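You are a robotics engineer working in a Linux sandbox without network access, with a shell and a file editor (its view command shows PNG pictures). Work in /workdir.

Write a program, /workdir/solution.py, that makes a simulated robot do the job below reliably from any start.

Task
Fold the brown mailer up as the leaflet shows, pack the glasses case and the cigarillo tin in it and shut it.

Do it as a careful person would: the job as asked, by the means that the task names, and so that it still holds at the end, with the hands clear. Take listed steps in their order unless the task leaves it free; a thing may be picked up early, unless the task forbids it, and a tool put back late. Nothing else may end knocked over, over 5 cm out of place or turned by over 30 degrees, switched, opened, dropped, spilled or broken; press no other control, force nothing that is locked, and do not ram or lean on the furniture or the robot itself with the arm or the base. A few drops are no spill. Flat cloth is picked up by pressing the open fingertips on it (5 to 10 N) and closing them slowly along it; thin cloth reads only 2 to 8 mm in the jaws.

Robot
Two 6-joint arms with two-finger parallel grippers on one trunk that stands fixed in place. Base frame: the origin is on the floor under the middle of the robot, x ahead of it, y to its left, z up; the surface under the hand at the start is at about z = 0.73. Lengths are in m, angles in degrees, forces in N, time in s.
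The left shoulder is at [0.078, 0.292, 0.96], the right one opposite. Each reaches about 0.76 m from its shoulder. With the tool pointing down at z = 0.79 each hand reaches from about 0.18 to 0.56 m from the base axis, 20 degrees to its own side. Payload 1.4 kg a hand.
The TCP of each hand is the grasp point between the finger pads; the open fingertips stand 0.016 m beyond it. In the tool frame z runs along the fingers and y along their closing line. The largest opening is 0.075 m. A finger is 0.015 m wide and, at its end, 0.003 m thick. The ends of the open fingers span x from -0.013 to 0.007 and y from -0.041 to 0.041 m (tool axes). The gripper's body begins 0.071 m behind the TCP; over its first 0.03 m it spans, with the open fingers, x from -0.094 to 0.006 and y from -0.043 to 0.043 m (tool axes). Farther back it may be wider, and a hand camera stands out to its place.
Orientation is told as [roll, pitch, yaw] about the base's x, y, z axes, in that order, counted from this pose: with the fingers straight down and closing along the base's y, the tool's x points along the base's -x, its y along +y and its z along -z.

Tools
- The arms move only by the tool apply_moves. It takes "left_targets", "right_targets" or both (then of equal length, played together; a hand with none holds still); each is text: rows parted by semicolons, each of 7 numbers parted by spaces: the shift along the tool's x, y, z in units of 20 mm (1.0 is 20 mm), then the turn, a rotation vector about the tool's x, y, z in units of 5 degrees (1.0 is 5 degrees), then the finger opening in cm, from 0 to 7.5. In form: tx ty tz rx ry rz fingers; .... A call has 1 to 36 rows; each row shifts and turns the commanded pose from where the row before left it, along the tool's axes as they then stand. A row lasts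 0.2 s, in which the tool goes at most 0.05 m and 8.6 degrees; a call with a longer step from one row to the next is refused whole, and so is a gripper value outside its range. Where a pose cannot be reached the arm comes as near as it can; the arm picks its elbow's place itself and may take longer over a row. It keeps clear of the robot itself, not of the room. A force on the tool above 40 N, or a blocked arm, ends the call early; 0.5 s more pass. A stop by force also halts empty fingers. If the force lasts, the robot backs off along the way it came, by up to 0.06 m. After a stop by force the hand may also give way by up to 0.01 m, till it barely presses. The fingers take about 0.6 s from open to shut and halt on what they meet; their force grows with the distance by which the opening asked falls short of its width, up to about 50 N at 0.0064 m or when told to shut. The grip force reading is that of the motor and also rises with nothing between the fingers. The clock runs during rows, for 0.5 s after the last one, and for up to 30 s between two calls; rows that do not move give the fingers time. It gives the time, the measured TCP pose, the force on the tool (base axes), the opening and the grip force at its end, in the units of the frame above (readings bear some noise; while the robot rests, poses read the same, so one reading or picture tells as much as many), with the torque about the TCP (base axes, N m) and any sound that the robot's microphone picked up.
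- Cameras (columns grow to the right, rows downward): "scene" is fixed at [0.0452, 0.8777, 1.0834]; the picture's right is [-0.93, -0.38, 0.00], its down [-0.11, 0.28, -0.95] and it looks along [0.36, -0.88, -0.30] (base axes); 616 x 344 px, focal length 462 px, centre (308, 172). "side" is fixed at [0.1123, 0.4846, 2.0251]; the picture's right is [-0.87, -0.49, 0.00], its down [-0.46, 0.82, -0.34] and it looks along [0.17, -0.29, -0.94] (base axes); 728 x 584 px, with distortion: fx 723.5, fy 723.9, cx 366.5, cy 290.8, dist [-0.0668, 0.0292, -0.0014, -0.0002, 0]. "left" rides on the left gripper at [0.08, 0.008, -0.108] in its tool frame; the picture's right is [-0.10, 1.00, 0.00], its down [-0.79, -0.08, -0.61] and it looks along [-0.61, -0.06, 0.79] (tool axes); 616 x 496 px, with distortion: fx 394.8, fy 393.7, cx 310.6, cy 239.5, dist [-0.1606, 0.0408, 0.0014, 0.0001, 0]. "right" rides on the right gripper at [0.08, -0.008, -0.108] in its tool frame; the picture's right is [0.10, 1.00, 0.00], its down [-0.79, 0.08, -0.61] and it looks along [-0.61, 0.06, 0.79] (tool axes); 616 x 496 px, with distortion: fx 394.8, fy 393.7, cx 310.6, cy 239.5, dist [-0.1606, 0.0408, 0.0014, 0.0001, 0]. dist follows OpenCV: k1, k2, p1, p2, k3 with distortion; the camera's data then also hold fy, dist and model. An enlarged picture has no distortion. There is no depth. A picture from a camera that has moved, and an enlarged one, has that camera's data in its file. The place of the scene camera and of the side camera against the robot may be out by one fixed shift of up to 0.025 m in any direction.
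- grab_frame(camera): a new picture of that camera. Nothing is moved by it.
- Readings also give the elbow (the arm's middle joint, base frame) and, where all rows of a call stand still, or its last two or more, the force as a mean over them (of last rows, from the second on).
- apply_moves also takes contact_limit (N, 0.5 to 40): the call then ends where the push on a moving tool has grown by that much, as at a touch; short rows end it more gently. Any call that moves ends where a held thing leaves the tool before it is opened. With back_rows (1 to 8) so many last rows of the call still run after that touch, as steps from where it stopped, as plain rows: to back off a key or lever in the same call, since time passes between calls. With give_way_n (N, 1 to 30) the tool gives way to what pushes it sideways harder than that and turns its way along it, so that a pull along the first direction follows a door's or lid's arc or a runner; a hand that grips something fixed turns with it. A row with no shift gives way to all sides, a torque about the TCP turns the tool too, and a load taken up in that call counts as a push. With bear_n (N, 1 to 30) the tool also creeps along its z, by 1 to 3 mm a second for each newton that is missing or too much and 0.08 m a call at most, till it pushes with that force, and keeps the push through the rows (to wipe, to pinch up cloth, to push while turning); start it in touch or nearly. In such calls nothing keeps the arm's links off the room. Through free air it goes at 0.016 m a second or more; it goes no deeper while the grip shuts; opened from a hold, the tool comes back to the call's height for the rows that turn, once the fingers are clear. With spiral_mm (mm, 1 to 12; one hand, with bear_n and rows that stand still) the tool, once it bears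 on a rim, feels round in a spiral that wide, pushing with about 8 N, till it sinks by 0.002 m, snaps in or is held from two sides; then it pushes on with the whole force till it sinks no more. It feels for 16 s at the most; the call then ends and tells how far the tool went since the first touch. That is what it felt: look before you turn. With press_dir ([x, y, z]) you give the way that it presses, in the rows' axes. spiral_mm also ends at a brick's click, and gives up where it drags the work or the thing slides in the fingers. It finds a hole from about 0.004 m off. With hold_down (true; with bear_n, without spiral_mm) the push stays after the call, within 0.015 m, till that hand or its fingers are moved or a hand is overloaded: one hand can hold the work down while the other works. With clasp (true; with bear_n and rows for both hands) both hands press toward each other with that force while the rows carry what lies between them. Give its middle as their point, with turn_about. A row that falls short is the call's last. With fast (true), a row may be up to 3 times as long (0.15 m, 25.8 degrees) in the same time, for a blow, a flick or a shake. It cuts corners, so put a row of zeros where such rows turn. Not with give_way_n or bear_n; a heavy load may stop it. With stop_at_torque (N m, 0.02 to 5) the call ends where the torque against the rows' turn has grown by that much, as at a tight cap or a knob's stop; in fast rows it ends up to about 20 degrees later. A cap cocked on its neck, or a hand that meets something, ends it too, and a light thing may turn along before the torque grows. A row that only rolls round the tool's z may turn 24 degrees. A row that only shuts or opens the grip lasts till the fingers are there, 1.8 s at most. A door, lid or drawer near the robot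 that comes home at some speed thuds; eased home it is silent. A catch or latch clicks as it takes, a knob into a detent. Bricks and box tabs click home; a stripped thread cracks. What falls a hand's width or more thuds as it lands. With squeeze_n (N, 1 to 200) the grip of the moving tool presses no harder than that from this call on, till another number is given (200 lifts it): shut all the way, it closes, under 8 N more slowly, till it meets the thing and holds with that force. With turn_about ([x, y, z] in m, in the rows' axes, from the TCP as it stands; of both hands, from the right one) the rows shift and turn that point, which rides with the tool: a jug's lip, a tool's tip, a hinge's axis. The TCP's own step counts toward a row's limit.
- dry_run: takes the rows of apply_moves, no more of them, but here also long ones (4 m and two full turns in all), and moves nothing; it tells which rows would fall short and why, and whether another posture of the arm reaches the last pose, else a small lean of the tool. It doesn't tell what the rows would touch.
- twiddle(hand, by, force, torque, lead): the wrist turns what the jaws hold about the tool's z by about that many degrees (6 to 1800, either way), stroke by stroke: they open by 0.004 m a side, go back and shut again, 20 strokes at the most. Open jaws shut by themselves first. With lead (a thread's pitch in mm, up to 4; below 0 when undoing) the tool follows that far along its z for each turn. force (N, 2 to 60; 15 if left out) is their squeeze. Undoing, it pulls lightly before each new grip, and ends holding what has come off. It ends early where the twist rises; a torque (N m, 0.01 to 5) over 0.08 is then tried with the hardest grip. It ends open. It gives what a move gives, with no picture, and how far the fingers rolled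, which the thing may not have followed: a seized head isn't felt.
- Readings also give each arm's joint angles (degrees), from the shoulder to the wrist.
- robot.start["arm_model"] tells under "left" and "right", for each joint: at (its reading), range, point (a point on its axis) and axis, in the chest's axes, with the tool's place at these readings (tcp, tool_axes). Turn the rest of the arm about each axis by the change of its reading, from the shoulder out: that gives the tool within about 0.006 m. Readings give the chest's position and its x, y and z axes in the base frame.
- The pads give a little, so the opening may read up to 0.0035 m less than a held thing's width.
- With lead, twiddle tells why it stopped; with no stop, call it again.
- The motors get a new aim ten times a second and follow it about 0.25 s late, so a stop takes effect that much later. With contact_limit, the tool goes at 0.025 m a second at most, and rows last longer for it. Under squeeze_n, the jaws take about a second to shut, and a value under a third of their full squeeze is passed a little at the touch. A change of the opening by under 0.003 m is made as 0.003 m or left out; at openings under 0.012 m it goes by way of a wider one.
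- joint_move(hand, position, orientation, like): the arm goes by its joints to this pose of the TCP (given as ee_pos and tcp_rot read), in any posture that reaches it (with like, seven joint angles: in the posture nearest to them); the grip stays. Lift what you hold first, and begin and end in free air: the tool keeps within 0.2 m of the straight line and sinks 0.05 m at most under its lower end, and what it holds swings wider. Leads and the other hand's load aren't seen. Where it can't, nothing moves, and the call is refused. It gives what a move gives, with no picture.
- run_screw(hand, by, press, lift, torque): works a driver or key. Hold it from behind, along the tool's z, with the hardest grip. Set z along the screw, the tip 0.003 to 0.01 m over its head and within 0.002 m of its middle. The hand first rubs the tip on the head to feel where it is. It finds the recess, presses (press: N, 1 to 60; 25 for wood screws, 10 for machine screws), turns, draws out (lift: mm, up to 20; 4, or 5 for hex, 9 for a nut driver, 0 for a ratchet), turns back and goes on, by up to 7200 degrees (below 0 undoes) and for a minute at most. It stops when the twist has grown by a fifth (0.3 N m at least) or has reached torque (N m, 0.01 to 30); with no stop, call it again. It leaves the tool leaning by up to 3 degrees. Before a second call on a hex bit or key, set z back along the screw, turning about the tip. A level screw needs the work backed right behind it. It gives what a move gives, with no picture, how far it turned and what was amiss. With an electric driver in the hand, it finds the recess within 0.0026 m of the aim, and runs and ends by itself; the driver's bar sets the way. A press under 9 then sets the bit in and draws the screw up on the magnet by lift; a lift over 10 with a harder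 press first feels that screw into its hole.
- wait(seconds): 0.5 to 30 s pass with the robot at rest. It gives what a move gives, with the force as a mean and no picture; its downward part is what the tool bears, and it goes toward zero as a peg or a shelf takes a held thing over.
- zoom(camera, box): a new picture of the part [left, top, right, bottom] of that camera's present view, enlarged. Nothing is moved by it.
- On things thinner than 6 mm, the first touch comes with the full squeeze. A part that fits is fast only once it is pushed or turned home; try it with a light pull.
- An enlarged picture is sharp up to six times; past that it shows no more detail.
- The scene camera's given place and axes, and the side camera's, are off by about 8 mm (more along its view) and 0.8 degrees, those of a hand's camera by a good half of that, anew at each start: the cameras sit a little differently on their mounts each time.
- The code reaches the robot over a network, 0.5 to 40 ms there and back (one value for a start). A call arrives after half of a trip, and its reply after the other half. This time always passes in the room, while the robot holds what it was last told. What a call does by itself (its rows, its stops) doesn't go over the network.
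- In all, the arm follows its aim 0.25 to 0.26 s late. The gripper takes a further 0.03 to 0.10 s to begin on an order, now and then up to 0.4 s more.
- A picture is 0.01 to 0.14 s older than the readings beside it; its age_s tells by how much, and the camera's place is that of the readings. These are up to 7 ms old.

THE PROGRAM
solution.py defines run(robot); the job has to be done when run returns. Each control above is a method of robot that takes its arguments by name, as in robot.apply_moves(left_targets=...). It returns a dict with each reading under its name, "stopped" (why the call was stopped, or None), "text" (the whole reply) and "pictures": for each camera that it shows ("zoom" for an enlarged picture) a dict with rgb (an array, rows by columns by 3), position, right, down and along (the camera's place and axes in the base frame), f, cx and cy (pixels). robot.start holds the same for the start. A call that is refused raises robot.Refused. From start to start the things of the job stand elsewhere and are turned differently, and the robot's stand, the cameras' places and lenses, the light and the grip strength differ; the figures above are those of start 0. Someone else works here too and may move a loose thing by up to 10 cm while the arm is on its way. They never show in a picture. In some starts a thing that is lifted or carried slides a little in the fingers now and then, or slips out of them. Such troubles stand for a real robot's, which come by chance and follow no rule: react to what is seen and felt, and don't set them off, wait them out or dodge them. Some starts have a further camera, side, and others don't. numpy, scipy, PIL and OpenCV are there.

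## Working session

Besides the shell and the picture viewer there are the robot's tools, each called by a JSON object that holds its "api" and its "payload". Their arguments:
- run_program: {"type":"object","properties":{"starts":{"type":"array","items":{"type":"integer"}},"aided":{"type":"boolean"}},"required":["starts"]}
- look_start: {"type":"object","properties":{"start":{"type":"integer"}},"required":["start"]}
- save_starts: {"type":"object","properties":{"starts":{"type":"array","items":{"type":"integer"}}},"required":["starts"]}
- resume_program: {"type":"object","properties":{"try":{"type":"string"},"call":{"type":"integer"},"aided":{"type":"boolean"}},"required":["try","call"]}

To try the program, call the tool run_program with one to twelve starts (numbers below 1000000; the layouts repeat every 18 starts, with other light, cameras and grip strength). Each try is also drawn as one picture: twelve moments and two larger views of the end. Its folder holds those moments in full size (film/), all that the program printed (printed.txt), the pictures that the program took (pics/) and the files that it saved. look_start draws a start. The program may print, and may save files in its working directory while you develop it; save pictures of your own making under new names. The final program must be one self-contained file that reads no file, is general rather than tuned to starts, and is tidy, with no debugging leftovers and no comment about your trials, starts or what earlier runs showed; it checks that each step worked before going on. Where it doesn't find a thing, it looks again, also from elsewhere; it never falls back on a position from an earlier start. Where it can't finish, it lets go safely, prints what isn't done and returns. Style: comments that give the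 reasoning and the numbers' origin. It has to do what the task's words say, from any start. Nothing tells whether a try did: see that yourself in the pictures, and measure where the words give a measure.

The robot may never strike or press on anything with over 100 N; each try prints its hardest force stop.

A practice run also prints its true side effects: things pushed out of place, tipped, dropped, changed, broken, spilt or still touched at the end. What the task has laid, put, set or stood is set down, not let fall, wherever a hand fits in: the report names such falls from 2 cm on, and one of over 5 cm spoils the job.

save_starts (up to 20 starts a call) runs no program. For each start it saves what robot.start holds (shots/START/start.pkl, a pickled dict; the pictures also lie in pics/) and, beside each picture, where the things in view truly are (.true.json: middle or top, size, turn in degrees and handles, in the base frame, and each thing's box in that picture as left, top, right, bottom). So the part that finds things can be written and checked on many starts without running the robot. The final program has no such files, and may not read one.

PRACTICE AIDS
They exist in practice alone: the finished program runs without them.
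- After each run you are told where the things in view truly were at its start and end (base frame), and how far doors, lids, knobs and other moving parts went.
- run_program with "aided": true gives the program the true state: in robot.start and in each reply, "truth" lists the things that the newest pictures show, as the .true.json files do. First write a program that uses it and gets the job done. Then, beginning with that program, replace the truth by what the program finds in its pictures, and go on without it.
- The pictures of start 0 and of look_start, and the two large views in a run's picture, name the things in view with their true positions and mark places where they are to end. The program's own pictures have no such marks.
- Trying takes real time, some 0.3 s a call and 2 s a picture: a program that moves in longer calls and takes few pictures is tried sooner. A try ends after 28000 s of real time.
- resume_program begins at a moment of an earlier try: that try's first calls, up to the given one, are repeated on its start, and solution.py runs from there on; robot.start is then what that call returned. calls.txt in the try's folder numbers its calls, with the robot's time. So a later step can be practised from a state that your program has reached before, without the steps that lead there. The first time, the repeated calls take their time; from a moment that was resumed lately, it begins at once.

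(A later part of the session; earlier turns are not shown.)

```bash
cd /workdir && cat dev/arm.py dev/dbg.py dev/e22.py
```

```text
STIFF = np.array([80, 80, 80, 10, 10, 10.0])
TIP = np.array([0, 0, 0.016])
SIDE = {'left': 1, 'right': -1}
OTHER = {'left': 'right', 'right': 'left'}
U, V = np.array([1.0, 0, 0]), np.array([0, 1.0, 0])
FREE = np.zeros(6)
Way = namedtuple('Way', 'p R grip force', defaults=[FREE])

Sweep = namedtuple('Sweep', 'spare true ordered')

def gap(a, b):
    if a.true is None or b.true is None: return 1.0
    return min(apart(a.true, b.true) - 0.008, apart(a.ordered, b.ordered) - 0.012)

class Halt(Exception):
    pass

class Stopped(Halt):
    pass

def between(a, b, t):
    return Way(a.p + (b.p - a.p) * t, a.R @ rotmat(rotvec(a.R.T @ b.R) * t), b.grip, a.force + (b.force - a.force) * t)

def steps(a, b, step, deg):
    return int(np.ceil(max(np.linalg.norm(b.p - a.p) / step, np.degrees(np.linalg.norm(rotvec(a.R.T @ b.R))) / deg, np.linalg.norm(b.force - a.force) / 3, 0.5)))

def fill(first, ways, step, deg):
    out = []
    for a, b in zip([first] + ways, ways):
        n = steps(a, b, step, deg)
        out += [between(a, b, (i + 1) / n) for i in range(n)]
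    return out

class Arm:
    def __init__(self, name, start, world):
        self.name, self.world, self.kin = name, world, world.kin[name]
        self.sync(start)
        self.play = np.zeros(6)
    def sync(self, r):
        h = self.name
        self.cmd = Way(np.array(r[h + '_ee_pos']), from_rpy(r[h + '_tcp_rot']), float(np.clip(r[h + '_opening'] * 100, 0, 7.5)))
        self.read(r)
        self.q_aim = self.q_true()
        self.aim = Way(*self.true(), self.cmd.grip)
    def read(self, r):
        h = self.name
        self.p_read, self.R_read = np.array(r[h + '_ee_pos']), from_rpy(r[h + '_tcp_rot'])
        q = np.radians(np.array(r[h + '_joint angles'])[[0, 1, 3, 4, 5, 6]])
        self.q = self.kin.ik(self.p_read, self.R_read, q, 3)[0]
        self.lag = self.q - self.kin.ik(self.cmd.p, self.cmd.R, self.q, 8)[0]
        self.force, self.opening = np.array(r[h + '_ft_force']), r[h + '_opening']
    def q_true(self):
        return self.q + bend(self.kin, self.q, self.lag) + self.world.offset(self.name, self.q)
    def true(self):
        return self.kin.fk(self.q_true())[:2]
    def body(self):
        return Sweep(1, *[balls(self.kin, q, self.aim.grip) for q in (self.q_aim, self.order(self.q_aim, self.aim.force))])
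    def command(self, way):
        """The pose to command so that the hand truly comes to this way point."""
        q, err = self.kin.ik(way.p, way.R, self.q_aim)
        if err > 0.004: raise Halt('the %s arm cannot reach %s' % (self.name, np.round(way.p, 3)))
        d = dead_band(self.kin, q)
        self.play = np.clip(self.play + 4 * (q - self.q_aim), -d, d)
        self.aim, self.q_aim = way, q
        return self.target()
    def order(self, q, force, play=0):
        lead = play + self.kin.jac(q)[2].T @ force / STIFF
        return q - self.world.offset(self.name, q - self.world.offset(self.name, q)) + lead + bend(self.kin, q, lead)
    def target(self):
        q = self.order(self.q_aim, self.aim.force, self.play)
        p, R = self.kin.fk(np.clip(q, self.kin.lim[:, 0] + 0.01, self.kin.lim[:, 1] - 0.01))[:2]
        return Way(p, R, self.aim.grip)
    def row(self, way):
        a, self.cmd = self.cmd, way
        return ' '.join('%.5f' % x for x in [*(a.R.T @ (way.p - a.p) / 0.02), *(np.degrees(rotvec(a.R.T @ way.R)) / 5), way.grip])

class Rig:
    def __init__(self, robot):
        self.robot = robot
        s = self.last = robot.start
        chest = np.array(s['chest position'])
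        self.world = World({h: Kin(s['arm_model'][h], chest) for h in HANDS})
        self.arm = {h: Arm(h, s, self.world) for h in HANDS}
    def B(self, *uvz):
        Rb, c = self.world.frame()
        return c + Rb @ np.ravel(uvz) / 1000
    def inB(self, p):
        Rb, c = self.world.frame()
        return (p - c) @ Rb * 1000
    def way(self, at, R, grip, force=(0, 0, 0), pad=0):
        """The fingertips' lowest corner at a place of the box frame; pad = +-1 names one finger's pad."""
        Rb = self.world.frame()[0]
        tip = TIP + [np.clip(-0.04 * R[2, 0], -0.005, 0.004), pad * grip / 200, 0]
        return Way(self.B(at) - Rb @ R @ tip, Rb @ R, grip, np.r_[Rb @ force, Rb @ np.cross(R @ tip, force)])
    def send(self, cmds, **kw):
        n = max(len(c) for c in cmds.values())
        seq, at = [], {h: self.arm[h].cmd for h in cmds}
        for i in range(n):
            nxt = {h: c[min(i, len(c) - 1)] for h, c in cmds.items()}
            m = max(steps(at[h], nxt[h], 0.049, 8.5) for h in cmds)
            seq += [{h: between(at[h], nxt[h], (k + 1) / m) for h in cmds} for k in range(m)]
            at = nxt
        for a in range(0, len(seq), 36):
            args = {h + '_targets': ';'.join(self.arm[h].row(s[h]) for s in seq[a:a + 36]) for h in cmds}
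            self.take(self.robot.apply_moves(**args, **kw))
            if self.last['stopped'] or 'out of reach' in self.last['text']:
                for h in cmds: self.arm[h].sync(self.last)
                raise Stopped(self.last['stopped'] or [l for l in self.last['text'].split('\n') if 'out of reach' in l][0])
    def take(self, r):
        self.last = r
        for a in self.arm.values(): a.read(r)
    def move(self, ways, step=0.025, deg=7, rest=0, **kw):
        cmds = {}
        for h, w in ways.items():
            a = self.arm[h]
            out = [a.command(x) for x in fill(a.aim, w, step, deg)]
            cmds[h] = out + out[-1:] * rest
        self.send(cmds, **kw)
    def settle(self, h, tol=0.0015, tries=4):
        """Nudge the joints that rest short of their aim."""
        a = self.arm[h]
        for _ in range(tries):
            p, R = a.true()
            if np.linalg.norm(p - a.aim.p) < tol and np.linalg.norm(rotvec(R.T @ a.aim.R)) < 0.03: return
            e = a.q_aim - a.q_true()
            J = a.kin.jac(a.q_aim)[2]
            big = (np.linalg.norm(J[:3] * e, axis=0) > tol * 0.4) | (np.abs(e) > 0.015)
            d = dead_band(a.kin, a.q_aim)
            now = -a.lag - e / (1 + LAG_GAIN)
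            push = np.where(np.sign(e) == np.sign(-a.lag), np.maximum(np.abs(a.lag), 0.8 * d), 0.8 * d) * np.sign(e)
            a.play = np.where(big, np.clip(push, -2 * d, 2 * d), now)
            self.send({h: [a.target()]})
    def sweep(self, h, ways, card=False, q=None):
        """Where the arm would be along these way points, and its least spare room (m) to the joints' ends, the robot's beam and the card."""
        a = self.arm[h]
        kin = a.kin
        q = kin.guess(ways[0].p) if q is None else q
        least, bodies = 1.0, []
        for w in ways:
            q, err = kin.ik(w.p, w.R, q)
            if err > 0.001: return Sweep(-1 - err, None, None)
            both = q, a.order(q, w.force)
            bodies.append([balls(kin, x, w.grip) for x in both])
            for x, b in zip(both, bodies[-1]):
                ends = np.minimum(np.degrees(x - kin.lim[:, 0]) - [0, 0, 20, 2, 2, 1], np.degrees(kin.lim[:, 1] - x) - [0, 0, 6, 2, 2, 1])
                least = min(least, ends.min() * 0.002, off_box(b[:, :3], b[:, 3], *BEAM) - 0.008)
            if card: least = min(least, self.world.off_card(bodies[-1][0]))
        return Sweep(least, *[np.vstack(b) for b in zip(*bodies)])
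    def room(self, h, ways, other=None, **kw):
        s = self.sweep(h, ways, **kw)
        return min(s.spare, gap(s, other or self.arm[OTHER[h]].body()))
    def best(self, h, options, plan, other=None, least=-0.006):
        """The first option that leaves 15 mm to spare, else the roomiest."""
        found = []
        for o in options:
            found.append(self.room(h, plan(o), other))
            if found[-1] > 0.015: break
        if max(found) < least: raise Halt('the %s arm has no room to work (%.3f)' % (h, max(found)))
        self.note('best %.3f %s' % (max(found), options[int(np.argmax(found))]))
        return options[int(np.argmax(found))]
    def travel(self, h, to):
        """Through free air, by the lowest detour that keeps off the card and the other arm."""
        a = self.arm[h]
        start = a.aim._replace(force=FREE)
        back, aside = -self.world.frame()[0][:, 0], V * SIDE[h]
        top = max(start.p[2], to.p[2])
        found = []
        for shift in (0 * UP, 0.05 * UP, 0.1 * UP, 0.05 * (UP + back), 0.1 * (UP + aside), 0.1 * UP + 0.06 * back, 0.16 * UP + 0.06 * aside, 0.08 * UP + 0.2 * aside, 0.22 * UP + 0.1 * aside):
            via = [w._replace(p=np.r_[w.p[:2], top] + shift, grip=min(start.grip, to.grip)) for w in (start, to)] if shift.any() else []
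            path = fill(start, via + [to], 0.02, 12)
            ends = min(self.room(h, [w], card=True, q=a.q_aim) for w in (start, to))
            found.append((self.room(h, path, card=True, q=a.q_aim), via))
            if found[-1][0] >= min(0.012, ends - 0.001): break
        spare, via = max(found, key=lambda f: f[0])
        if spare < min(-0.005, ends - 0.005): raise Halt('no free way for the %s arm (%.3f)' % (h, spare))
        self.move({h: via + [to]}, step=0.04, deg=8)
    def shoot(self, name, box=None):
        r = self.robot.grab_frame(camera=name) if box is None else self.robot.zoom(camera=name, box=box)
        return self.shot(name, r['pictures'][name if box is None else 'zoom'])
    def shot(self, name, pic):
        v = View(pic)
        if name not in HANDS:
            return dict(name=name, view=v, R=v.R, p=v.p)
        a = self.arm[name]
        return dict(name=name, view=v, R=a.R_read.T @ v.R, p=a.R_read.T @ (v.p - a.p_read), q=a.q.copy(), bend=bend(a.kin, a.q, a.lag))
    def find_tips(self, shot):
        h = shot['name']; v = shot['view']; a = self.arm[h]
        half = APEX[1] - (0.075 - a.opening) / 2
        px = [tip_pixel(v, v.pix((APEX * [1, 0, 1] + [0, s * half, 0] - shot['p']) @ shot['R'])) for s in (-1, 1)]
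        if px[0] is None or px[1] is None: return None
        r = v.rays(np.array(px)) @ v.R @ shot['R'].T
        t = np.linalg.lstsq(np.stack([-r[0], r[1]], 1), [0, 2 * half, 0], rcond=None)[0]
        if np.linalg.norm(r[1] * t[1] - r[0] * t[0] - [0, 2 * half, 0]) > 0.002: return None
        return APEX * [1, 0, 1] - shot['p'] - (r[0] * t[0] + r[1] * t[1]) / 2

import pickle, os
np.set_printoptions(precision=1, suppress=True, linewidth=200)
def truth(r):
    return {t['name'].replace('brown mailer', '').strip() or 'box': t for t in r.get('truth', [])}
SHORT = {'front wall': 'front', 'back wall': 'back', 'lid': 'lid'}
for _s, _n in (('left', 'L'), ('right', 'R')):
    SHORT.update({_s + ' front ear': 'fear' + _n, _s + ' back ear': 'bear' + _n, _s + ' outer wall': 'outer' + _n, _s + ' wall top': 'top' + _n, _s + ' inner wall': 'inner' + _n, _s + ' lid wing': 'wing' + _n})
def tangles(r):
    return {SHORT.get(n, 'flap' if 'flap' in n else n): t['now'] for n, t in truth(r).items() if 'now' in t}
def angles(r):
    T = truth(r)
    s = ' '.join('%s=%.0f' % (n, a) for n, a in tangles(r).items() if abs(a) > 0.7)
    if 'box' in T: s += ' box %s %s t%s' % (T['box']['centre'], T['box']['yaw'] + 90, T['box']['tilt'])
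    return s
def zoom(robot, c, p, half):
    cam = robot.start['pictures'].get(c) or CAMS[c]; d = np.array(p) - cam['position']
    H, W = cam['rgb'].shape[:2]
    z = d @ cam['along']; x = cam['cx'] + cam['f'] * (d @ cam['right']) / z; y = cam['cy'] + cam['f'] * (d @ cam['down']) / z
    w = cam['f'] * half / z
    return robot.zoom(camera=c, box=[int(max(0, x - w * W / H)), int(max(0, y - w)), int(min(W, x + w * W / H)), int(min(H, y + w))])
CAMS = {}; LOG = []
class Counted:
    def __init__(self, robot, n=0): self._r, self.n, self.start, self.Refused = robot, n, robot.start, robot.Refused
    def __getattr__(self, k):
        def f(**kw):
            self.n += 1
            return getattr(self._r, k)(**kw)
        return f
def save(rig, name):
    r = rig.robot; rig.robot = None
    CAMS.update({c: p for c, p in r.start['pictures'].items() if c in ('scene', 'side')})
    pickle.dump(dict(n=r.n, cams=CAMS, last=rig.last, world={k: v for k, v in vars(rig.world).items() if k != 'kin'}, kin={h: vars(k) for h, k in rig.world.kin.items()},
                     arm={h: {k: tuple(v) if k in ('aim', 'cmd') else v for k, v in vars(a).items() if k not in ('world', 'kin')} for h, a in rig.arm.items()},
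                     extra={k: v for k, v in vars(rig).items() if k not in ('robot', 'last', 'world', 'arm')}), open('%s.pkl' % name, 'wb'))
    rig.robot = r
    print('SAVED', name, 'at call', r.n)
def load(robot, path, cls=None):
    d = pickle.load(open(path, 'rb'))
    rig = object.__new__(cls or Aided); rig.robot = Counted(robot, d['n']); rig.last = d['last']; CAMS.update(d['cams'])
    rig.robot.start = dict(robot.start, pictures=dict(CAMS))
    rig.world = object.__new__(World); vars(rig.world).update(d['world']); rig.world.kin = {}
    rig.arm = {}; vars(rig).update(d['extra'])
    for h in HANDS:
        k = rig.world.kin[h] = object.__new__(Kin); vars(k).update(d['kin'][h])
        a = rig.arm[h] = object.__new__(Arm); vars(a).update(d['arm'][h]); a.aim, a.cmd = Way(*a.aim[:3], np.r_[a.aim[3], 0, 0, 0][:6]), Way(*a.cmd[:3]); a.world, a.kin = rig.world, k
    return rig
class Aided(Job):
    pics = False
    def __init__(self, robot):
        Job.__init__(self, Counted(robot)); self.true_box()
    def take(self, r):
        old = {h: a.q.copy() for h, a in self.arm.items()}
        Job.take(self, r)
        for h, a in self.arm.items():
            LOG.append((h, r['time_s'], old[h], a.q.copy(), a.lag.copy(), a.play.copy(), a.aim.force.copy(), a.q_aim - a.q_true(), gravity_torque(a.kin, a.q)))
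    def true_box(self):
        T = truth(self.last); W = self.world
        if 'box' in T:
            W.x[W.at['box']] = [*T['box']['centre'][:2], np.radians(T['box']['yaw'] + 90)]
            for k, sd in enumerate((0.0005, 0.0005, 0.005)): W.loosen(W.at['box'].start + k, sd, keep=False)
        for n, v in tangles(self.last).items():
            if n in HINGES: W.set_fold(n, v, 0.3)
    def look(self, h, tips=False):
        self.true_box(); W = self.world
        s = self.shoot(h); t = self.find_tips(s) if tips else None
        if t is not None: self.tips[h].append(t); W.mount[h] = np.median(self.tips[h], 0)
        f = W.update(s, tries=6 if tips else 1)
        if tips: print('  look', h, None if t is None else t * 1000, f['good'], f['seen'], '%.1f' % f['cost'], np.degrees(W.x[W.at[h]]), np.degrees(W.local[h]))
        self.true_box()
    def note(self, tag):
        print('%5.1f #%d %s | %s | %s' % (self.last['time_s'], self.robot.n, tag, angles(self.last), ' '.join('%s F%s' % (self.inB(a.true()[0] + a.true()[1] @ TIP).round(), a.force.round()) for a in self.arm.values())))
        if self.pics and tag[:4] not in ('pair', 'best', 'let ', 'lift'): zoom(self.robot, 'scene', self.B(20, 0, 50), 0.16)
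    def calib(self):
        self.tips = {h: [] for h in HANDS}
        z = FREE
        self.move({'left': [Way(np.array([0.27, 0.5, 0.98]), turn(UP, 30) @ R0, 7.5, z)], 'right': [Way(np.array([0.3, -0.35, 0.98]), R0, 7.5, z)]}, step=0.04, deg=8)
        for h, sg in SIDE.items():
            home = self.arm[h].aim
            for u, v, zz, yaw, tilt in ((60, 100, 150, 0, 0), (20, 120, 100, -60, 20), (60, 60, 100, 50, 10)):
                p = self.B(u, sg * v, zz)
                out = unit(np.r_[(p - [0.06, sg * 0.3, 0])[:2], 0])
                far = np.linalg.norm((p - [0.06, sg * 0.3, 0])[:2])
                R = turn(np.cross(out, UP), tilt + max(0, far - 0.42) * 200) @ turn(UP, np.degrees(np.arctan2(out[1], out[0])) + sg * yaw) @ R0
                self.move({h: [Way(p, R, 7.5, z)]}, rest=2, step=0.04, deg=8)
                self.look(h, True)
            self.move({h: [home]}, step=0.04, deg=8)
def play(j, steps, first=0, last=99):
    import traceback
    try:
        for k, (f, *a) in list(enumerate(steps))[first:last]:
            print('--', k, f, a[0] if a else ''); getattr(j, f)(*a); save(j, 's%d' % (k + 1))
    except Exception as e:
        print('HALT', repr(e), traceback.format_exc()[-400:] if not isinstance(e, Halt) else ''); j.note('halt')
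    pickle.dump(LOG, open('log.pkl', 'wb'))
L_, R_ = HANDS
def show(j, h, tag, pad=0):
    a = j.arm[h]; p, Rt = a.true(); tip = TIP + [0, pad * a.opening / 2, 0]
    print('%5.1f #%d' % (j.last['time_s'], j.robot.n), tag, angles(j.last), 'pad', j.inB(p + Rt @ tip), 'aim', j.inB(a.aim.p + a.aim.R @ tip), 'lag', np.degrees(a.lag), 'F', a.force @ j.world.frame()[0])
STEPS=[('back_ear',L_),('drag',L_,np.array([0.385,0.14,np.radians(-3)])),('front_wall',L_),('front_ear',L_),('back_ear',R_),('front_ear',R_),('side_up',R_),('back_wall',L_),('roll',R_),('let_go',L_),('side_up',L_),('roll',L_)]
def run(robot):
    j = load(robot, '/workdir/runs/032_start2/s8.pkl'); j.pics = True
    play(j, STEPS, 8, 10)
```

```bash
cd /workdir && cat dev/base.py dev/vis.py dev/body.py dev/est.py
```

```text
from collections import namedtuple

import numpy as np
import cv2
from scipy.spatial.distance import cdist
from scipy.spatial.transform import Rotation as Rot

R0 = np.diag([-1.0, 1.0, -1.0])
UP = np.array([0.0, 0.0, 1.0])
HANDS = ('left', 'right')

def unit(v):
    v = np.asarray(v, float)
    return v / np.linalg.norm(v)

def turn(axis, deg):
    return Rot.from_rotvec(unit(axis) * np.radians(deg)).as_matrix()

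def from_rpy(rpy):
    return Rot.from_euler('xyz', rpy, degrees=True).as_matrix() @ R0

def to_rpy(R):
    return Rot.from_matrix(R @ R0).as_euler('xyz', degrees=True)

def rotvec(R):
    return cv2.Rodrigues(np.ascontiguousarray(R))[0].ravel()

def rotmat(v):
    return cv2.Rodrigues(np.asarray(v, float))[0]

class Kin:
    def __init__(self, m, chest):
        k = [0, 1, 3, 4, 5, 6]
        self.at = np.radians(np.array(m['at'])[k])
        self.lim = np.radians(np.array(m['range'])[k])
        self.pt = np.array(m['point'])[k] + chest
        self.ax = np.array([unit(m['axis'][i]) for i in k])
        self.p0 = np.array(m['tcp']) + chest
        u, _, vt = np.linalg.svd(np.array(m['tool_axes']).T)
        self.R0 = u @ vt
    def fk(self, q):
        R, t = np.eye(3), np.zeros(3)
        pts, axs = [], []
        for i in range(6):
            pts.append(R @ self.pt[i] + t); axs.append(R @ self.ax[i])
            Ri = rotmat(self.ax[i] * (q[i] - self.at[i]))
            t = t + R @ (self.pt[i] - Ri @ self.pt[i]); R = R @ Ri
        return R @ self.p0 + t, R @ self.R0, np.array(pts), np.array(axs)
    def jac(self, q):
        p, R, pts, axs = self.fk(q)
        return p, R, np.vstack([np.cross(axs, p - pts).T, axs.T])
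    def guess(self, p):
        d = p - self.pt[0]
        return np.array([np.arctan2(d[1], d[0]) * self.ax[0, 2], 0.9, 1.5, 0.7, 1.57, 0])
    def ik(self, p, R, q0, n=40):
        q = np.array(q0, float)
        W = np.array([1, 1, 1, .2, .2, .2])
        for _ in range(n):
            pc, Rc, J = self.jac(q)
            e = np.r_[p - pc, rotvec(R @ Rc.T)] * W
            if np.linalg.norm(e) < 3e-5: break
            J = J * W[:, None]
            dq = np.linalg.solve(J.T @ J + 1e-5 * np.eye(6), J.T @ e)
            dq *= min(1, 0.4 / np.abs(dq).max())
            q = np.clip(q + dq, self.lim[:, 0], self.lim[:, 1])
        return q, np.linalg.norm(e)


# ---- mailer model (mm, flat blank frame: u toward the lid, v to the left)
def _mirror(half):
    return half + [(u, -v) for u, v in half[::-1]]

def _blank():
    P = {}
    P['base'] = (None, None, None, [(-59, -98), (59, -98), (59, 98), (-59, 98)])
    P['front'] = ('base', (-59, 0), (0, 1), _mirror([(-116, 0.1), (-118.5, 7), (-127, 11), (-127, 95), (-59, 95)]))
    P['back'] = ('base', (59, 0), (0, -1), _mirror([(127, 95), (59, 95)]))
    P['lid'] = ('back', (127, 0), (0, -1), _mirror([(241.5, 87.5), (127, 87.5)]))
    P['flap'] = ('lid', (241.5, 0), (0, -1), _mirror([(302.5, 60), (300.5, 69.5), (296, 76), (289, 80.5), (281, 82), (241.5, 82)]))
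    ear = [(62.3, 95), (62.3, 145.3), (66, 149.3), (108.7, 149.3), (122.7, 124.5), (124.5, 95)]
    for n, s in (('L', 1), ('R', -1)):
        def add(name, parent, v, pts):
            P[name + n] = (parent, (0, s * v), (s, 0), [(a, s * b) for a, b in pts])
        add('fear', 'front', 95, [(-u, v) for u, v in ear])
        add('bear', 'back', 95, ear)
        add('outer', 'base', 98.2, [(59, 98.2), (60.5, 104), (60.5, 166.3), (-60.5, 166.3), (-60.5, 104), (-59, 98.2)])
        add('top', 'outer' + n, 166.3, [(56.2, 166.3), (56, 173), (-56, 173), (-56.2, 166.3)])
        add('inner', 'top' + n, 173, [(56, 173), (53, 238.3), (-53, 238.3), (-56, 173)])
        add('wing', 'lid', 87.5, [(129.8, 87.5), (131.2, 97), (135, 106), (141, 115), (151.4, 126), (164.8, 136.7), (178, 145.3), (213.5, 145.3), (234.6, 87.5)])
    out = {}
    for name, (parent, at, axis, pts) in P.items():
        pts = np.array(pts, float) / 1000
        if np.sum(pts[:, 0] * np.roll(pts[:, 1], -1) - pts[:, 1] * np.roll(pts[:, 0], -1)) < 0:
            pts = pts[::-1]
        out[name] = dict(parent=parent, poly=pts, at=None if at is None else np.array([*at, 0]) / 1000,
                         axis=None if axis is None else np.array([*axis, 0.0]))
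    return out

PANELS = _blank()
NAMES = list(PANELS)
HALF = 0.0015
TABLE = 0.73

def inside(poly, p):
    a, b = poly, np.roll(poly, -1, 0)
    x, y = p[:, :1], p[:, 1:2]
    cross = ((a[:, 1] > y) != (b[:, 1] > y)) & (x < a[:, 0] + (y - a[:, 1]) * (b[:, 0] - a[:, 0]) / (b[:, 1] - a[:, 1] + 1e-12))
    return cross.sum(1) % 2 == 1

def _edge_points(gap=0.004):
    pts, tan, idx, cut = [], [], [], []
    for i, name in enumerate(NAMES):
        loops = [PANELS[name]['poly']]
        if name == 'base':
            for su in (1, -1):
                for sv in (1, -1):
                    u, v = sorted([su * 0.0185, su * 0.0435]), sorted([sv * 0.089, sv * 0.094])
                    loops.append(np.array([(u[0], v[0]), (u[0], v[1]), (u[1], v[1]), (u[1], v[0])]))
        for k, loop in enumerate(loops):
            for a, b in zip(loop, np.roll(loop, -1, 0)):
                length = np.linalg.norm(b - a)
                if length < 0.0045: continue
                n = max(1, int(length / gap))
                t = (b - a) / length
                p = a + np.outer((np.arange(n) + 0.5) / n, b - a)
                beyond = p + 0.0008 * np.array([t[1], -t[0]])
                free = np.ones(n, bool)
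                if k == 0:
                    for o in NAMES: free &= ~inside(PANELS[o]['poly'], beyond)
                pts += list(p); tan += [t] * n; idx += [i] * n; cut += list(free)
    z = np.zeros((len(pts), 1))
    return np.hstack([pts, z]), np.hstack([tan, z]), np.array(idx), np.array(cut)

EDGE_P, EDGE_T, EDGE_I, EDGE_CUT = _edge_points()

def fold(ang):
    """Rotation and shift of every panel from the flat blank's frame to the box frame (mid-plane at z=0)."""
    Rs, ts = {}, {}
    for name, p in PANELS.items():
        if p['parent'] is None:
            Rs[name], ts[name] = np.eye(3), np.array([0, 0, HALF])
        else:
            H = rotmat(p['axis'] * np.radians(ang.get(name, 0.0)))
            Rp = Rs[p['parent']]
            Rs[name], ts[name] = Rp @ H, ts[p['parent']] + Rp @ (p['at'] - H @ p['at'])
    return np.array([Rs[n] for n in NAMES]), np.array([ts[n] for n in NAMES])

class View:
    def __init__(self, pic):
        self.rgb = pic['rgb']
        u, _, vt = np.linalg.svd(np.array([pic['right'], pic['down'], pic['along']], float).T)
        self.R, self.p = u @ vt, np.array(pic['position'], float)
        self.f = np.array([pic['f'], pic.get('fy', pic['f'])], float)
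        self.c = np.array([pic['cx'], pic['cy']], float)
        self.dist = np.array(pic.get('dist', np.zeros(5)), float)
        self.size = np.array(self.rgb.shape[1::-1])
        im = cv2.GaussianBlur(self.rgb.astype(np.float32), (0, 0), 0.7)
        self.im = im
        self.warm = (im[..., 0] - im[..., 2]) / (im[..., 0] + im[..., 2] + 25)
    def pix(self, C):
        """Pixels of points in the camera's frame."""
        xy = C[..., :2] / np.maximum(C[..., 2:], 1e-3)
        x, y = xy[..., 0], xy[..., 1]
        r2 = np.minimum(x * x + y * y, 1.6)
        k1, k2, p1, p2, k3 = self.dist
        g = 1 + r2 * (k1 + r2 * (k2 + r2 * k3))
        d = np.stack([x * g + 2 * p1 * x * y + p2 * (r2 + 2 * x * x), y * g + p1 * (r2 + 2 * y * y) + 2 * p2 * x * y], -1)
        return d * self.f + self.c - 0.5
    def project(self, P):
        return self.pix((np.asarray(P) - self.p) @ self.R)
    def rays(self, px):
        K = np.array([[self.f[0], 0, self.c[0] - 0.5], [0, self.f[1], self.c[1] - 0.5], [0, 0, 1]])
        xy = cv2.undistortPointsIter(np.asarray(px, float).reshape(-1, 1, 2), K, self.dist, None, None, (3, 20, 1e-6))[:, 0]
        return np.hstack([xy, np.ones((len(xy), 1))]) @ self.R.T
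    def on_plane(self, px, z):
        d = self.rays(px)
        return self.p + d * ((z - self.p[2]) / d[:, 2:])
    def sample(self, img, px):
        px = px.astype(np.float32)
        return cv2.remap(img, px[..., 0], px[..., 1], cv2.INTER_LINEAR, borderMode=cv2.BORDER_REPLICATE)

FINGER = np.array([(0, 1.5, 12, 5), (-1, 3, -2, 7), (-14, 3, -2, 7), (-2, 5, -18, 8), (-16, 5, -18, 8), (-30, 4, -18, 7), (-4, 8, -36, 11),
                   (-24, 8, -36, 10), (-46, 5, -36, 9)] + [(x, 12, -58, 14) for x in (-6, -25, -44, -63, -83)]) / 1000
PALM = np.array([(x, y, -77, 14) for x in (-8, -44, -80) for y in (-32, 0, 32)] + [(-44, 0, z, 31) for z in (-100, -125, -150, -175)]
                + [(-86, 0, -97, 18), (88, 0, -118, 26)] + [(x, 0, -116, 9) for x in (0, 18, 36, 54)]) / 1000
BEAM = np.array([[-0.2, -0.48, 0.78], [0.147, 0.48, 0.892]])

def balls(kin, q, grip):
    p, R, pts, axs = kin.fk(q)
    f = FINGER + [0, grip / 200, 0, 0]
    hand = np.vstack([f, f * [1, -1, 1, 1], PALM])
    arch = np.cross(unit(pts[3] - pts[2]), axs[2]) * 0.03
    out = axs[4] * np.sign(axs[4] @ (pts[4] - pts[3]))
    limb = [(*(pts[4] + out * 0.012), 0.035), (*(pts[4] + out * 0.034), 0.036), (*((pts[3] + pts[4]) / 2 + out * 0.035), 0.032), (*pts[3], 0.046), (*pts[2], 0.045)]
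    limb += [(*(pts[3] + (pts[2] - pts[3] + arch) * t), 0.033) for t in (0.17, 0.33, 0.5, 0.67, 0.83)]
    limb += [(*(pts[2] + (pts[1] - pts[2]) * t), 0.036) for t in (0.2, 0.4)]
    return np.vstack([np.column_stack([hand[:, :3] @ R.T + p, hand[:, 3]]), limb])

def apart(a, b):
    return (cdist(a[:, :3], b[:, :3]) - a[:, 3:] - b[:, 3]).min()

def off_box(centres, radii, low, high):
    return (np.linalg.norm(np.maximum(np.maximum(low - centres, centres - high), 0), axis=-1) - radii).min()

HINGES = NAMES[1:]
def _moves(hinge, name):
    while name is not None and name != hinge:
        name = PANELS[name]['parent']
    return name == hinge
CARRIES = np.array([[_moves(h, n) for n in NAMES] for h in HINGES])
BOUNDS = [np.array([[*f(PANELS[n]['poly'], 0), z] for n in NAMES]) for f, z in ((np.min, -HALF), (np.max, HALF))]
APEX = np.array([0.006, 0.039, 0.0135])
LAG_GAIN = np.array([0.3, 0.1, 0.08, 0.17, 0.2, 0.2])
FLEX = 0.05

def gravity_torque(kin, q):
    p, R, pts, axs = kin.fk(q)
    hand = p + R @ [-0.044, 0, -0.13]
    loads = [(1.0, hand, 6), (0.6, pts[3], 3), (0.6, (pts[2] + pts[3]) / 2, 3), (1.0, (pts[1] + pts[2]) / 2, 2)]
    tau = np.zeros(6)
    for m, c, n in loads:
        d = c - pts[:n]
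        tau[:n] += 9.8 * m * (d[:, 0] * axs[:n, 1] - d[:, 1] * axs[:n, 0])
    return tau

def dead_band(kin, q):
    return np.radians([0.4, 0.15 + 0.13 * abs(gravity_torque(kin, q)[1]), 0.75, 0.7, 0.65, 0.6])

def bend(kin, q, lag):
    d = 1.3 * dead_band(kin, q)
    return FLEX * lag + (LAG_GAIN - FLEX) * np.clip(lag, -d, d)

def tip_pixel(view, guess):
    x, y = np.round(guess).astype(int)
    win = cv2.resize(view.im[y - 40:y + 50, x - 45:x + 45].mean(-1), None, fx=4, fy=4, interpolation=cv2.INTER_CUBIC)
    dark, light = np.percentile(win[240:], 10), np.percentile(win[:160], 25)
    if light < dark * 1.5 + 8: return None
    n, lab, st, _ = cv2.connectedComponentsWithStats((win < (dark + light) / 2).astype(np.uint8))
    k = [i for i in range(1, n) if st[i, 1] + st[i, 3] == 360 and st[i, 4] > 3000]
    if len(k) != 1 or st[k[0], 1] < 8: return None
    rows, cols = np.nonzero(lab == k[0])
    top = rows < rows.min() + 24
    if not 300 < top.sum() < 1400: return None
    return np.array([cols[top].mean() + 0.5, rows[top].mean() + 0.5]) / 4 - 0.5 + [x - 45, y - 40]

class World:
    def __init__(self, kin):
        self.kin = kin
        self.at, x, s = {}, [], []
        def add(name, mean, sd):
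            self.at[name] = slice(len(x), len(x) + len(sd)); x.extend(mean); s.extend(sd)
        for h in HANDS:
            add(h, np.radians([0] * 6 + [0, 0.1, 1, 1]), np.radians([1, 1.3, 1.5, 1.7, 1.7, 2, 0.1, 0.2, 0.7, 0.7]))
            add(h + ' cam', [0] * 3, np.radians([0.5] * 3))
        for c in ('scene', 'side'):
            add(c, [0] * 6, [0.015] * 3 + [0.015] * 3)
        add('box', [0] * 3, [0.1, 0.1, 0.5])
        add('fold', [0] * len(HINGES), [1e-3] * len(HINGES))
        add('play', [0] * 6, [1] * 6)
        self.x, self.P = np.array(x, float), np.diag(np.array(s) ** 2)
        self.mount = {h: np.zeros(3) for h in HANDS}
        self.local = {h: np.zeros(6) for h in HANDS}
    def basis(self, h, q):
        tau = gravity_torque(self.kin[h], q) - [0, 8, 4.5, 0, 0, 0]
        return np.hstack([np.eye(6), np.diag(tau)[:, 1:5]])
    def offset(self, h, q):
        return self.basis(h, q) @ self.x[self.at[h]] + self.local[h]
    def frame(self, x=None):
        bx, by, a = (self.x if x is None else x)[self.at['box']]
        return rotmat(UP * a), np.array([bx, by, TABLE])
    def angles(self, x=None):
        return dict(zip(HINGES, np.degrees((self.x if x is None else x)[self.at['fold']])))
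    def panels(self, x=None, folds={}):
        Rb, c = self.frame(x)
        Rs, ts = fold({**self.angles(x), **folds})
        return Rb @ Rs, ts @ Rb.T + c
    def off_card(self, b, folds={}, only=None):
        Rs, ts = self.panels(None, folds)
        k = [NAMES.index(n) for n in only or NAMES]
        local = np.einsum('kji,nkj->nki', Rs[k], b[:, None, :3] - ts[k])
        return min(off_box(local, b[:, 3:], BOUNDS[0][k], BOUNDS[1][k]), 1 if only else (b[:, 2] - b[:, 3]).min() - TABLE)
    def set_fold(self, name, deg, sd):
        i = self.at['fold'].start + HINGES.index(name)
        self.x[i] = np.radians(deg)
        self.loosen(i, np.radians(sd), keep=False)
    def loosen(self, i, sd, keep=True):
        if not keep:
            self.P[i, :] = 0; self.P[:, i] = 0
        self.P[i, i] += sd ** 2
    def camera(self, shot, x):
        """Camera pose, and its twist (shift of its place, turn) per state variable."""
        A = np.zeros((6, len(x)))
        name = shot['name']
        if name in HANDS:
            Bq = self.basis(name, shot['q'])
            q = shot['q'] + shot['bend'] + Bq @ x[self.at[name]] + x[self.at['play']]
            p, R, pts, axs = self.kin[name].fk(q)
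            D = rotmat(x[self.at[name + ' cam']])
            tip = APEX * [1, 0, 1]
            pc = p + R @ (tip + D @ (shot['p'] + self.mount[name] - tip))
            J = np.vstack([np.cross(axs, pc - pts).T, axs.T])
            A[:, self.at[name]] = J @ Bq
            A[:, self.at['play']] = J
            A[:, self.at[name + ' cam']] = np.vstack([np.cross(R.T, pc - p - R @ tip).T, R])
            return R @ D @ shot['R'], pc, A
        d = x[self.at[name]]
        A[:, self.at[name]] = np.eye(6)
        return rotmat(d[3:]) @ shot['R'], shot['p'] + d[:3], A
    def edges(self, shot, x, sel):
        """Pixels, outward normals and Jacobian along the normals of the model's edge points."""
        v = shot['view']
        Rc, pc, A = self.camera(shot, x)
        Rs, ts = self.panels(x)
        i = EDGE_I[sel]
        face = np.sign(np.sum(Rs[:, :, 2] * (pc - ts), 1))
        P = np.einsum('nij,nj->ni', Rs[i], EDGE_P[sel] + np.outer(face[i] * HALF, UP)) + ts[i]
        T = np.einsum('nij,nj->ni', Rs[i], EDGE_T[sel])
        N = np.cross(T, Rs[i][:, :, 2])
        C = (P - pc) @ Rc
        a = v.pix(C)
        G = np.stack([(v.pix(C + 1e-5 * Rc[k]) - a) / 1e-5 for k in range(3)], -1)
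        t = np.einsum('nij,nj->ni', G, T)
        n = np.stack([t[:, 1], -t[:, 0]], 1) / (np.linalg.norm(t, axis=1)[:, None] + 1e-9)
        g = np.einsum('ni,nij->nj', n, G)
        flip = np.where(np.sum(g * N, 1) < 0, -1, 1)[:, None]
        n, g = n * flip, g * flip
        J = -np.hstack([g, np.cross(P - pc, g)]) @ A
        c = self.frame(x)[1]
        J[:, self.at['box']] = np.column_stack([g[:, :2], np.cross(P - c, g)[:, 2]])
        M = np.cross(P, g)
        for k, hname in enumerate(HINGES):
            ax = Rs[k + 1] @ PANELS[hname]['axis']; piv = Rs[k + 1] @ PANELS[hname]['at'] + ts[k + 1]
            J[:, self.at['fold'].start + k] = CARRIES[k][i] * (M @ ax - g @ np.cross(ax, piv))
        ok = (C[:, 2] > 0.03) & (np.abs(C[:, :2]).max(1) < C[:, 2]) & (a > 5).all(1) & (a < v.size - 5).all(1)
        return a, n, J, ok, P
    def fit(self, shot, x0, ranges):
        v = shot['view']
        sel = np.nonzero(EDGE_CUT)[0]
        x = x0.copy()
        Pi = np.linalg.inv(self.P)
        for reach in ranges:
            a, n, J, ok, _ = self.edges(shot, x, sel)
            s = np.arange(-reach - 2, reach + 2.1)
            px = a[:, None] + s[None, :, None] * n[:, None]
            k = v.sample(v.warm, px)
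            g = (k[:, :-4] + 1.5 * k[:, 1:-3] - 1.5 * k[:, 3:-1] - k[:, 4:]) / 2.5
            g[v.sample(shot['mask'], px)[:, 2:-2] > 0] = 0
            j = np.clip((g * np.exp(-0.5 * (s[2:-2] / reach) ** 2)).argmax(1), 1, g.shape[1] - 2)
            i = np.arange(len(j))
            d = s[2:-2][j] + np.clip(0.5 * (g[i, j - 1] - g[i, j + 1]) / np.minimum(g[i, j - 1] - 2 * g[i, j] + g[i, j + 1], -1e-6), -1, 1)
            ok &= g[i, j] > 0.04
            dx = np.zeros(len(x)); sc = max(0.7, reach / 4)
            for _ in range(4):
                r = d - J @ dx
                w = ok / (1 + (r / sc) ** 2) ** 2 / sc ** 2 / 8
                H = J.T @ (J * w[:, None]) + Pi
                dx = np.linalg.solve(H, J.T @ (w * d) - Pi @ (x - self.x))
            x += dx
        good = ok & (np.abs(d - J @ dx) < 1.5)
        return dict(x=x, H=H, good=int(good.sum()), seen=int(ok.sum()), cost=(x - self.x) @ Pi @ (x - self.x))
    def update(self, shot, tries=6, seed=0):
        v = shot['view']
        m = ((v.im.mean(-1) < 75) & (v.warm < 0.12)).astype(np.uint8)
        shot['mask'] = cv2.dilate(cv2.morphologyEx(m, cv2.MORPH_OPEN, np.ones((9, 9), np.uint8)), np.ones((9, 9), np.uint8)).astype(np.float32)
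        pl = self.at['play']
        self.x[pl] = 0
        for i, sd in zip(range(pl.start, pl.stop), np.radians([0.15, 0.2, 0.2, 0.3, 0.35, 0.35])):
            self.loosen(i, sd, keep=False)
        rng = np.random.default_rng(seed)
        L = np.linalg.cholesky(self.P + 1e-14 * np.eye(len(self.x)))
        best = None
        for k in range(tries):
            f = self.fit(shot, self.x + (k > 0) * L @ rng.normal(size=len(self.x)), (40, 30, 20, 12, 8, 5, 4, 3)[(k == 0) * 2:])
            if best is None or f['good'] - f['cost'] > best['good'] - best['cost']: best = f
        if best['good'] > 50:
            self.x, self.P = best['x'], np.linalg.inv(best['H'])
            self.P = (self.P + self.P.T) / 2
            if shot['name'] in HANDS: self.local[shot['name']] = self.x[pl].copy()
        return best
```

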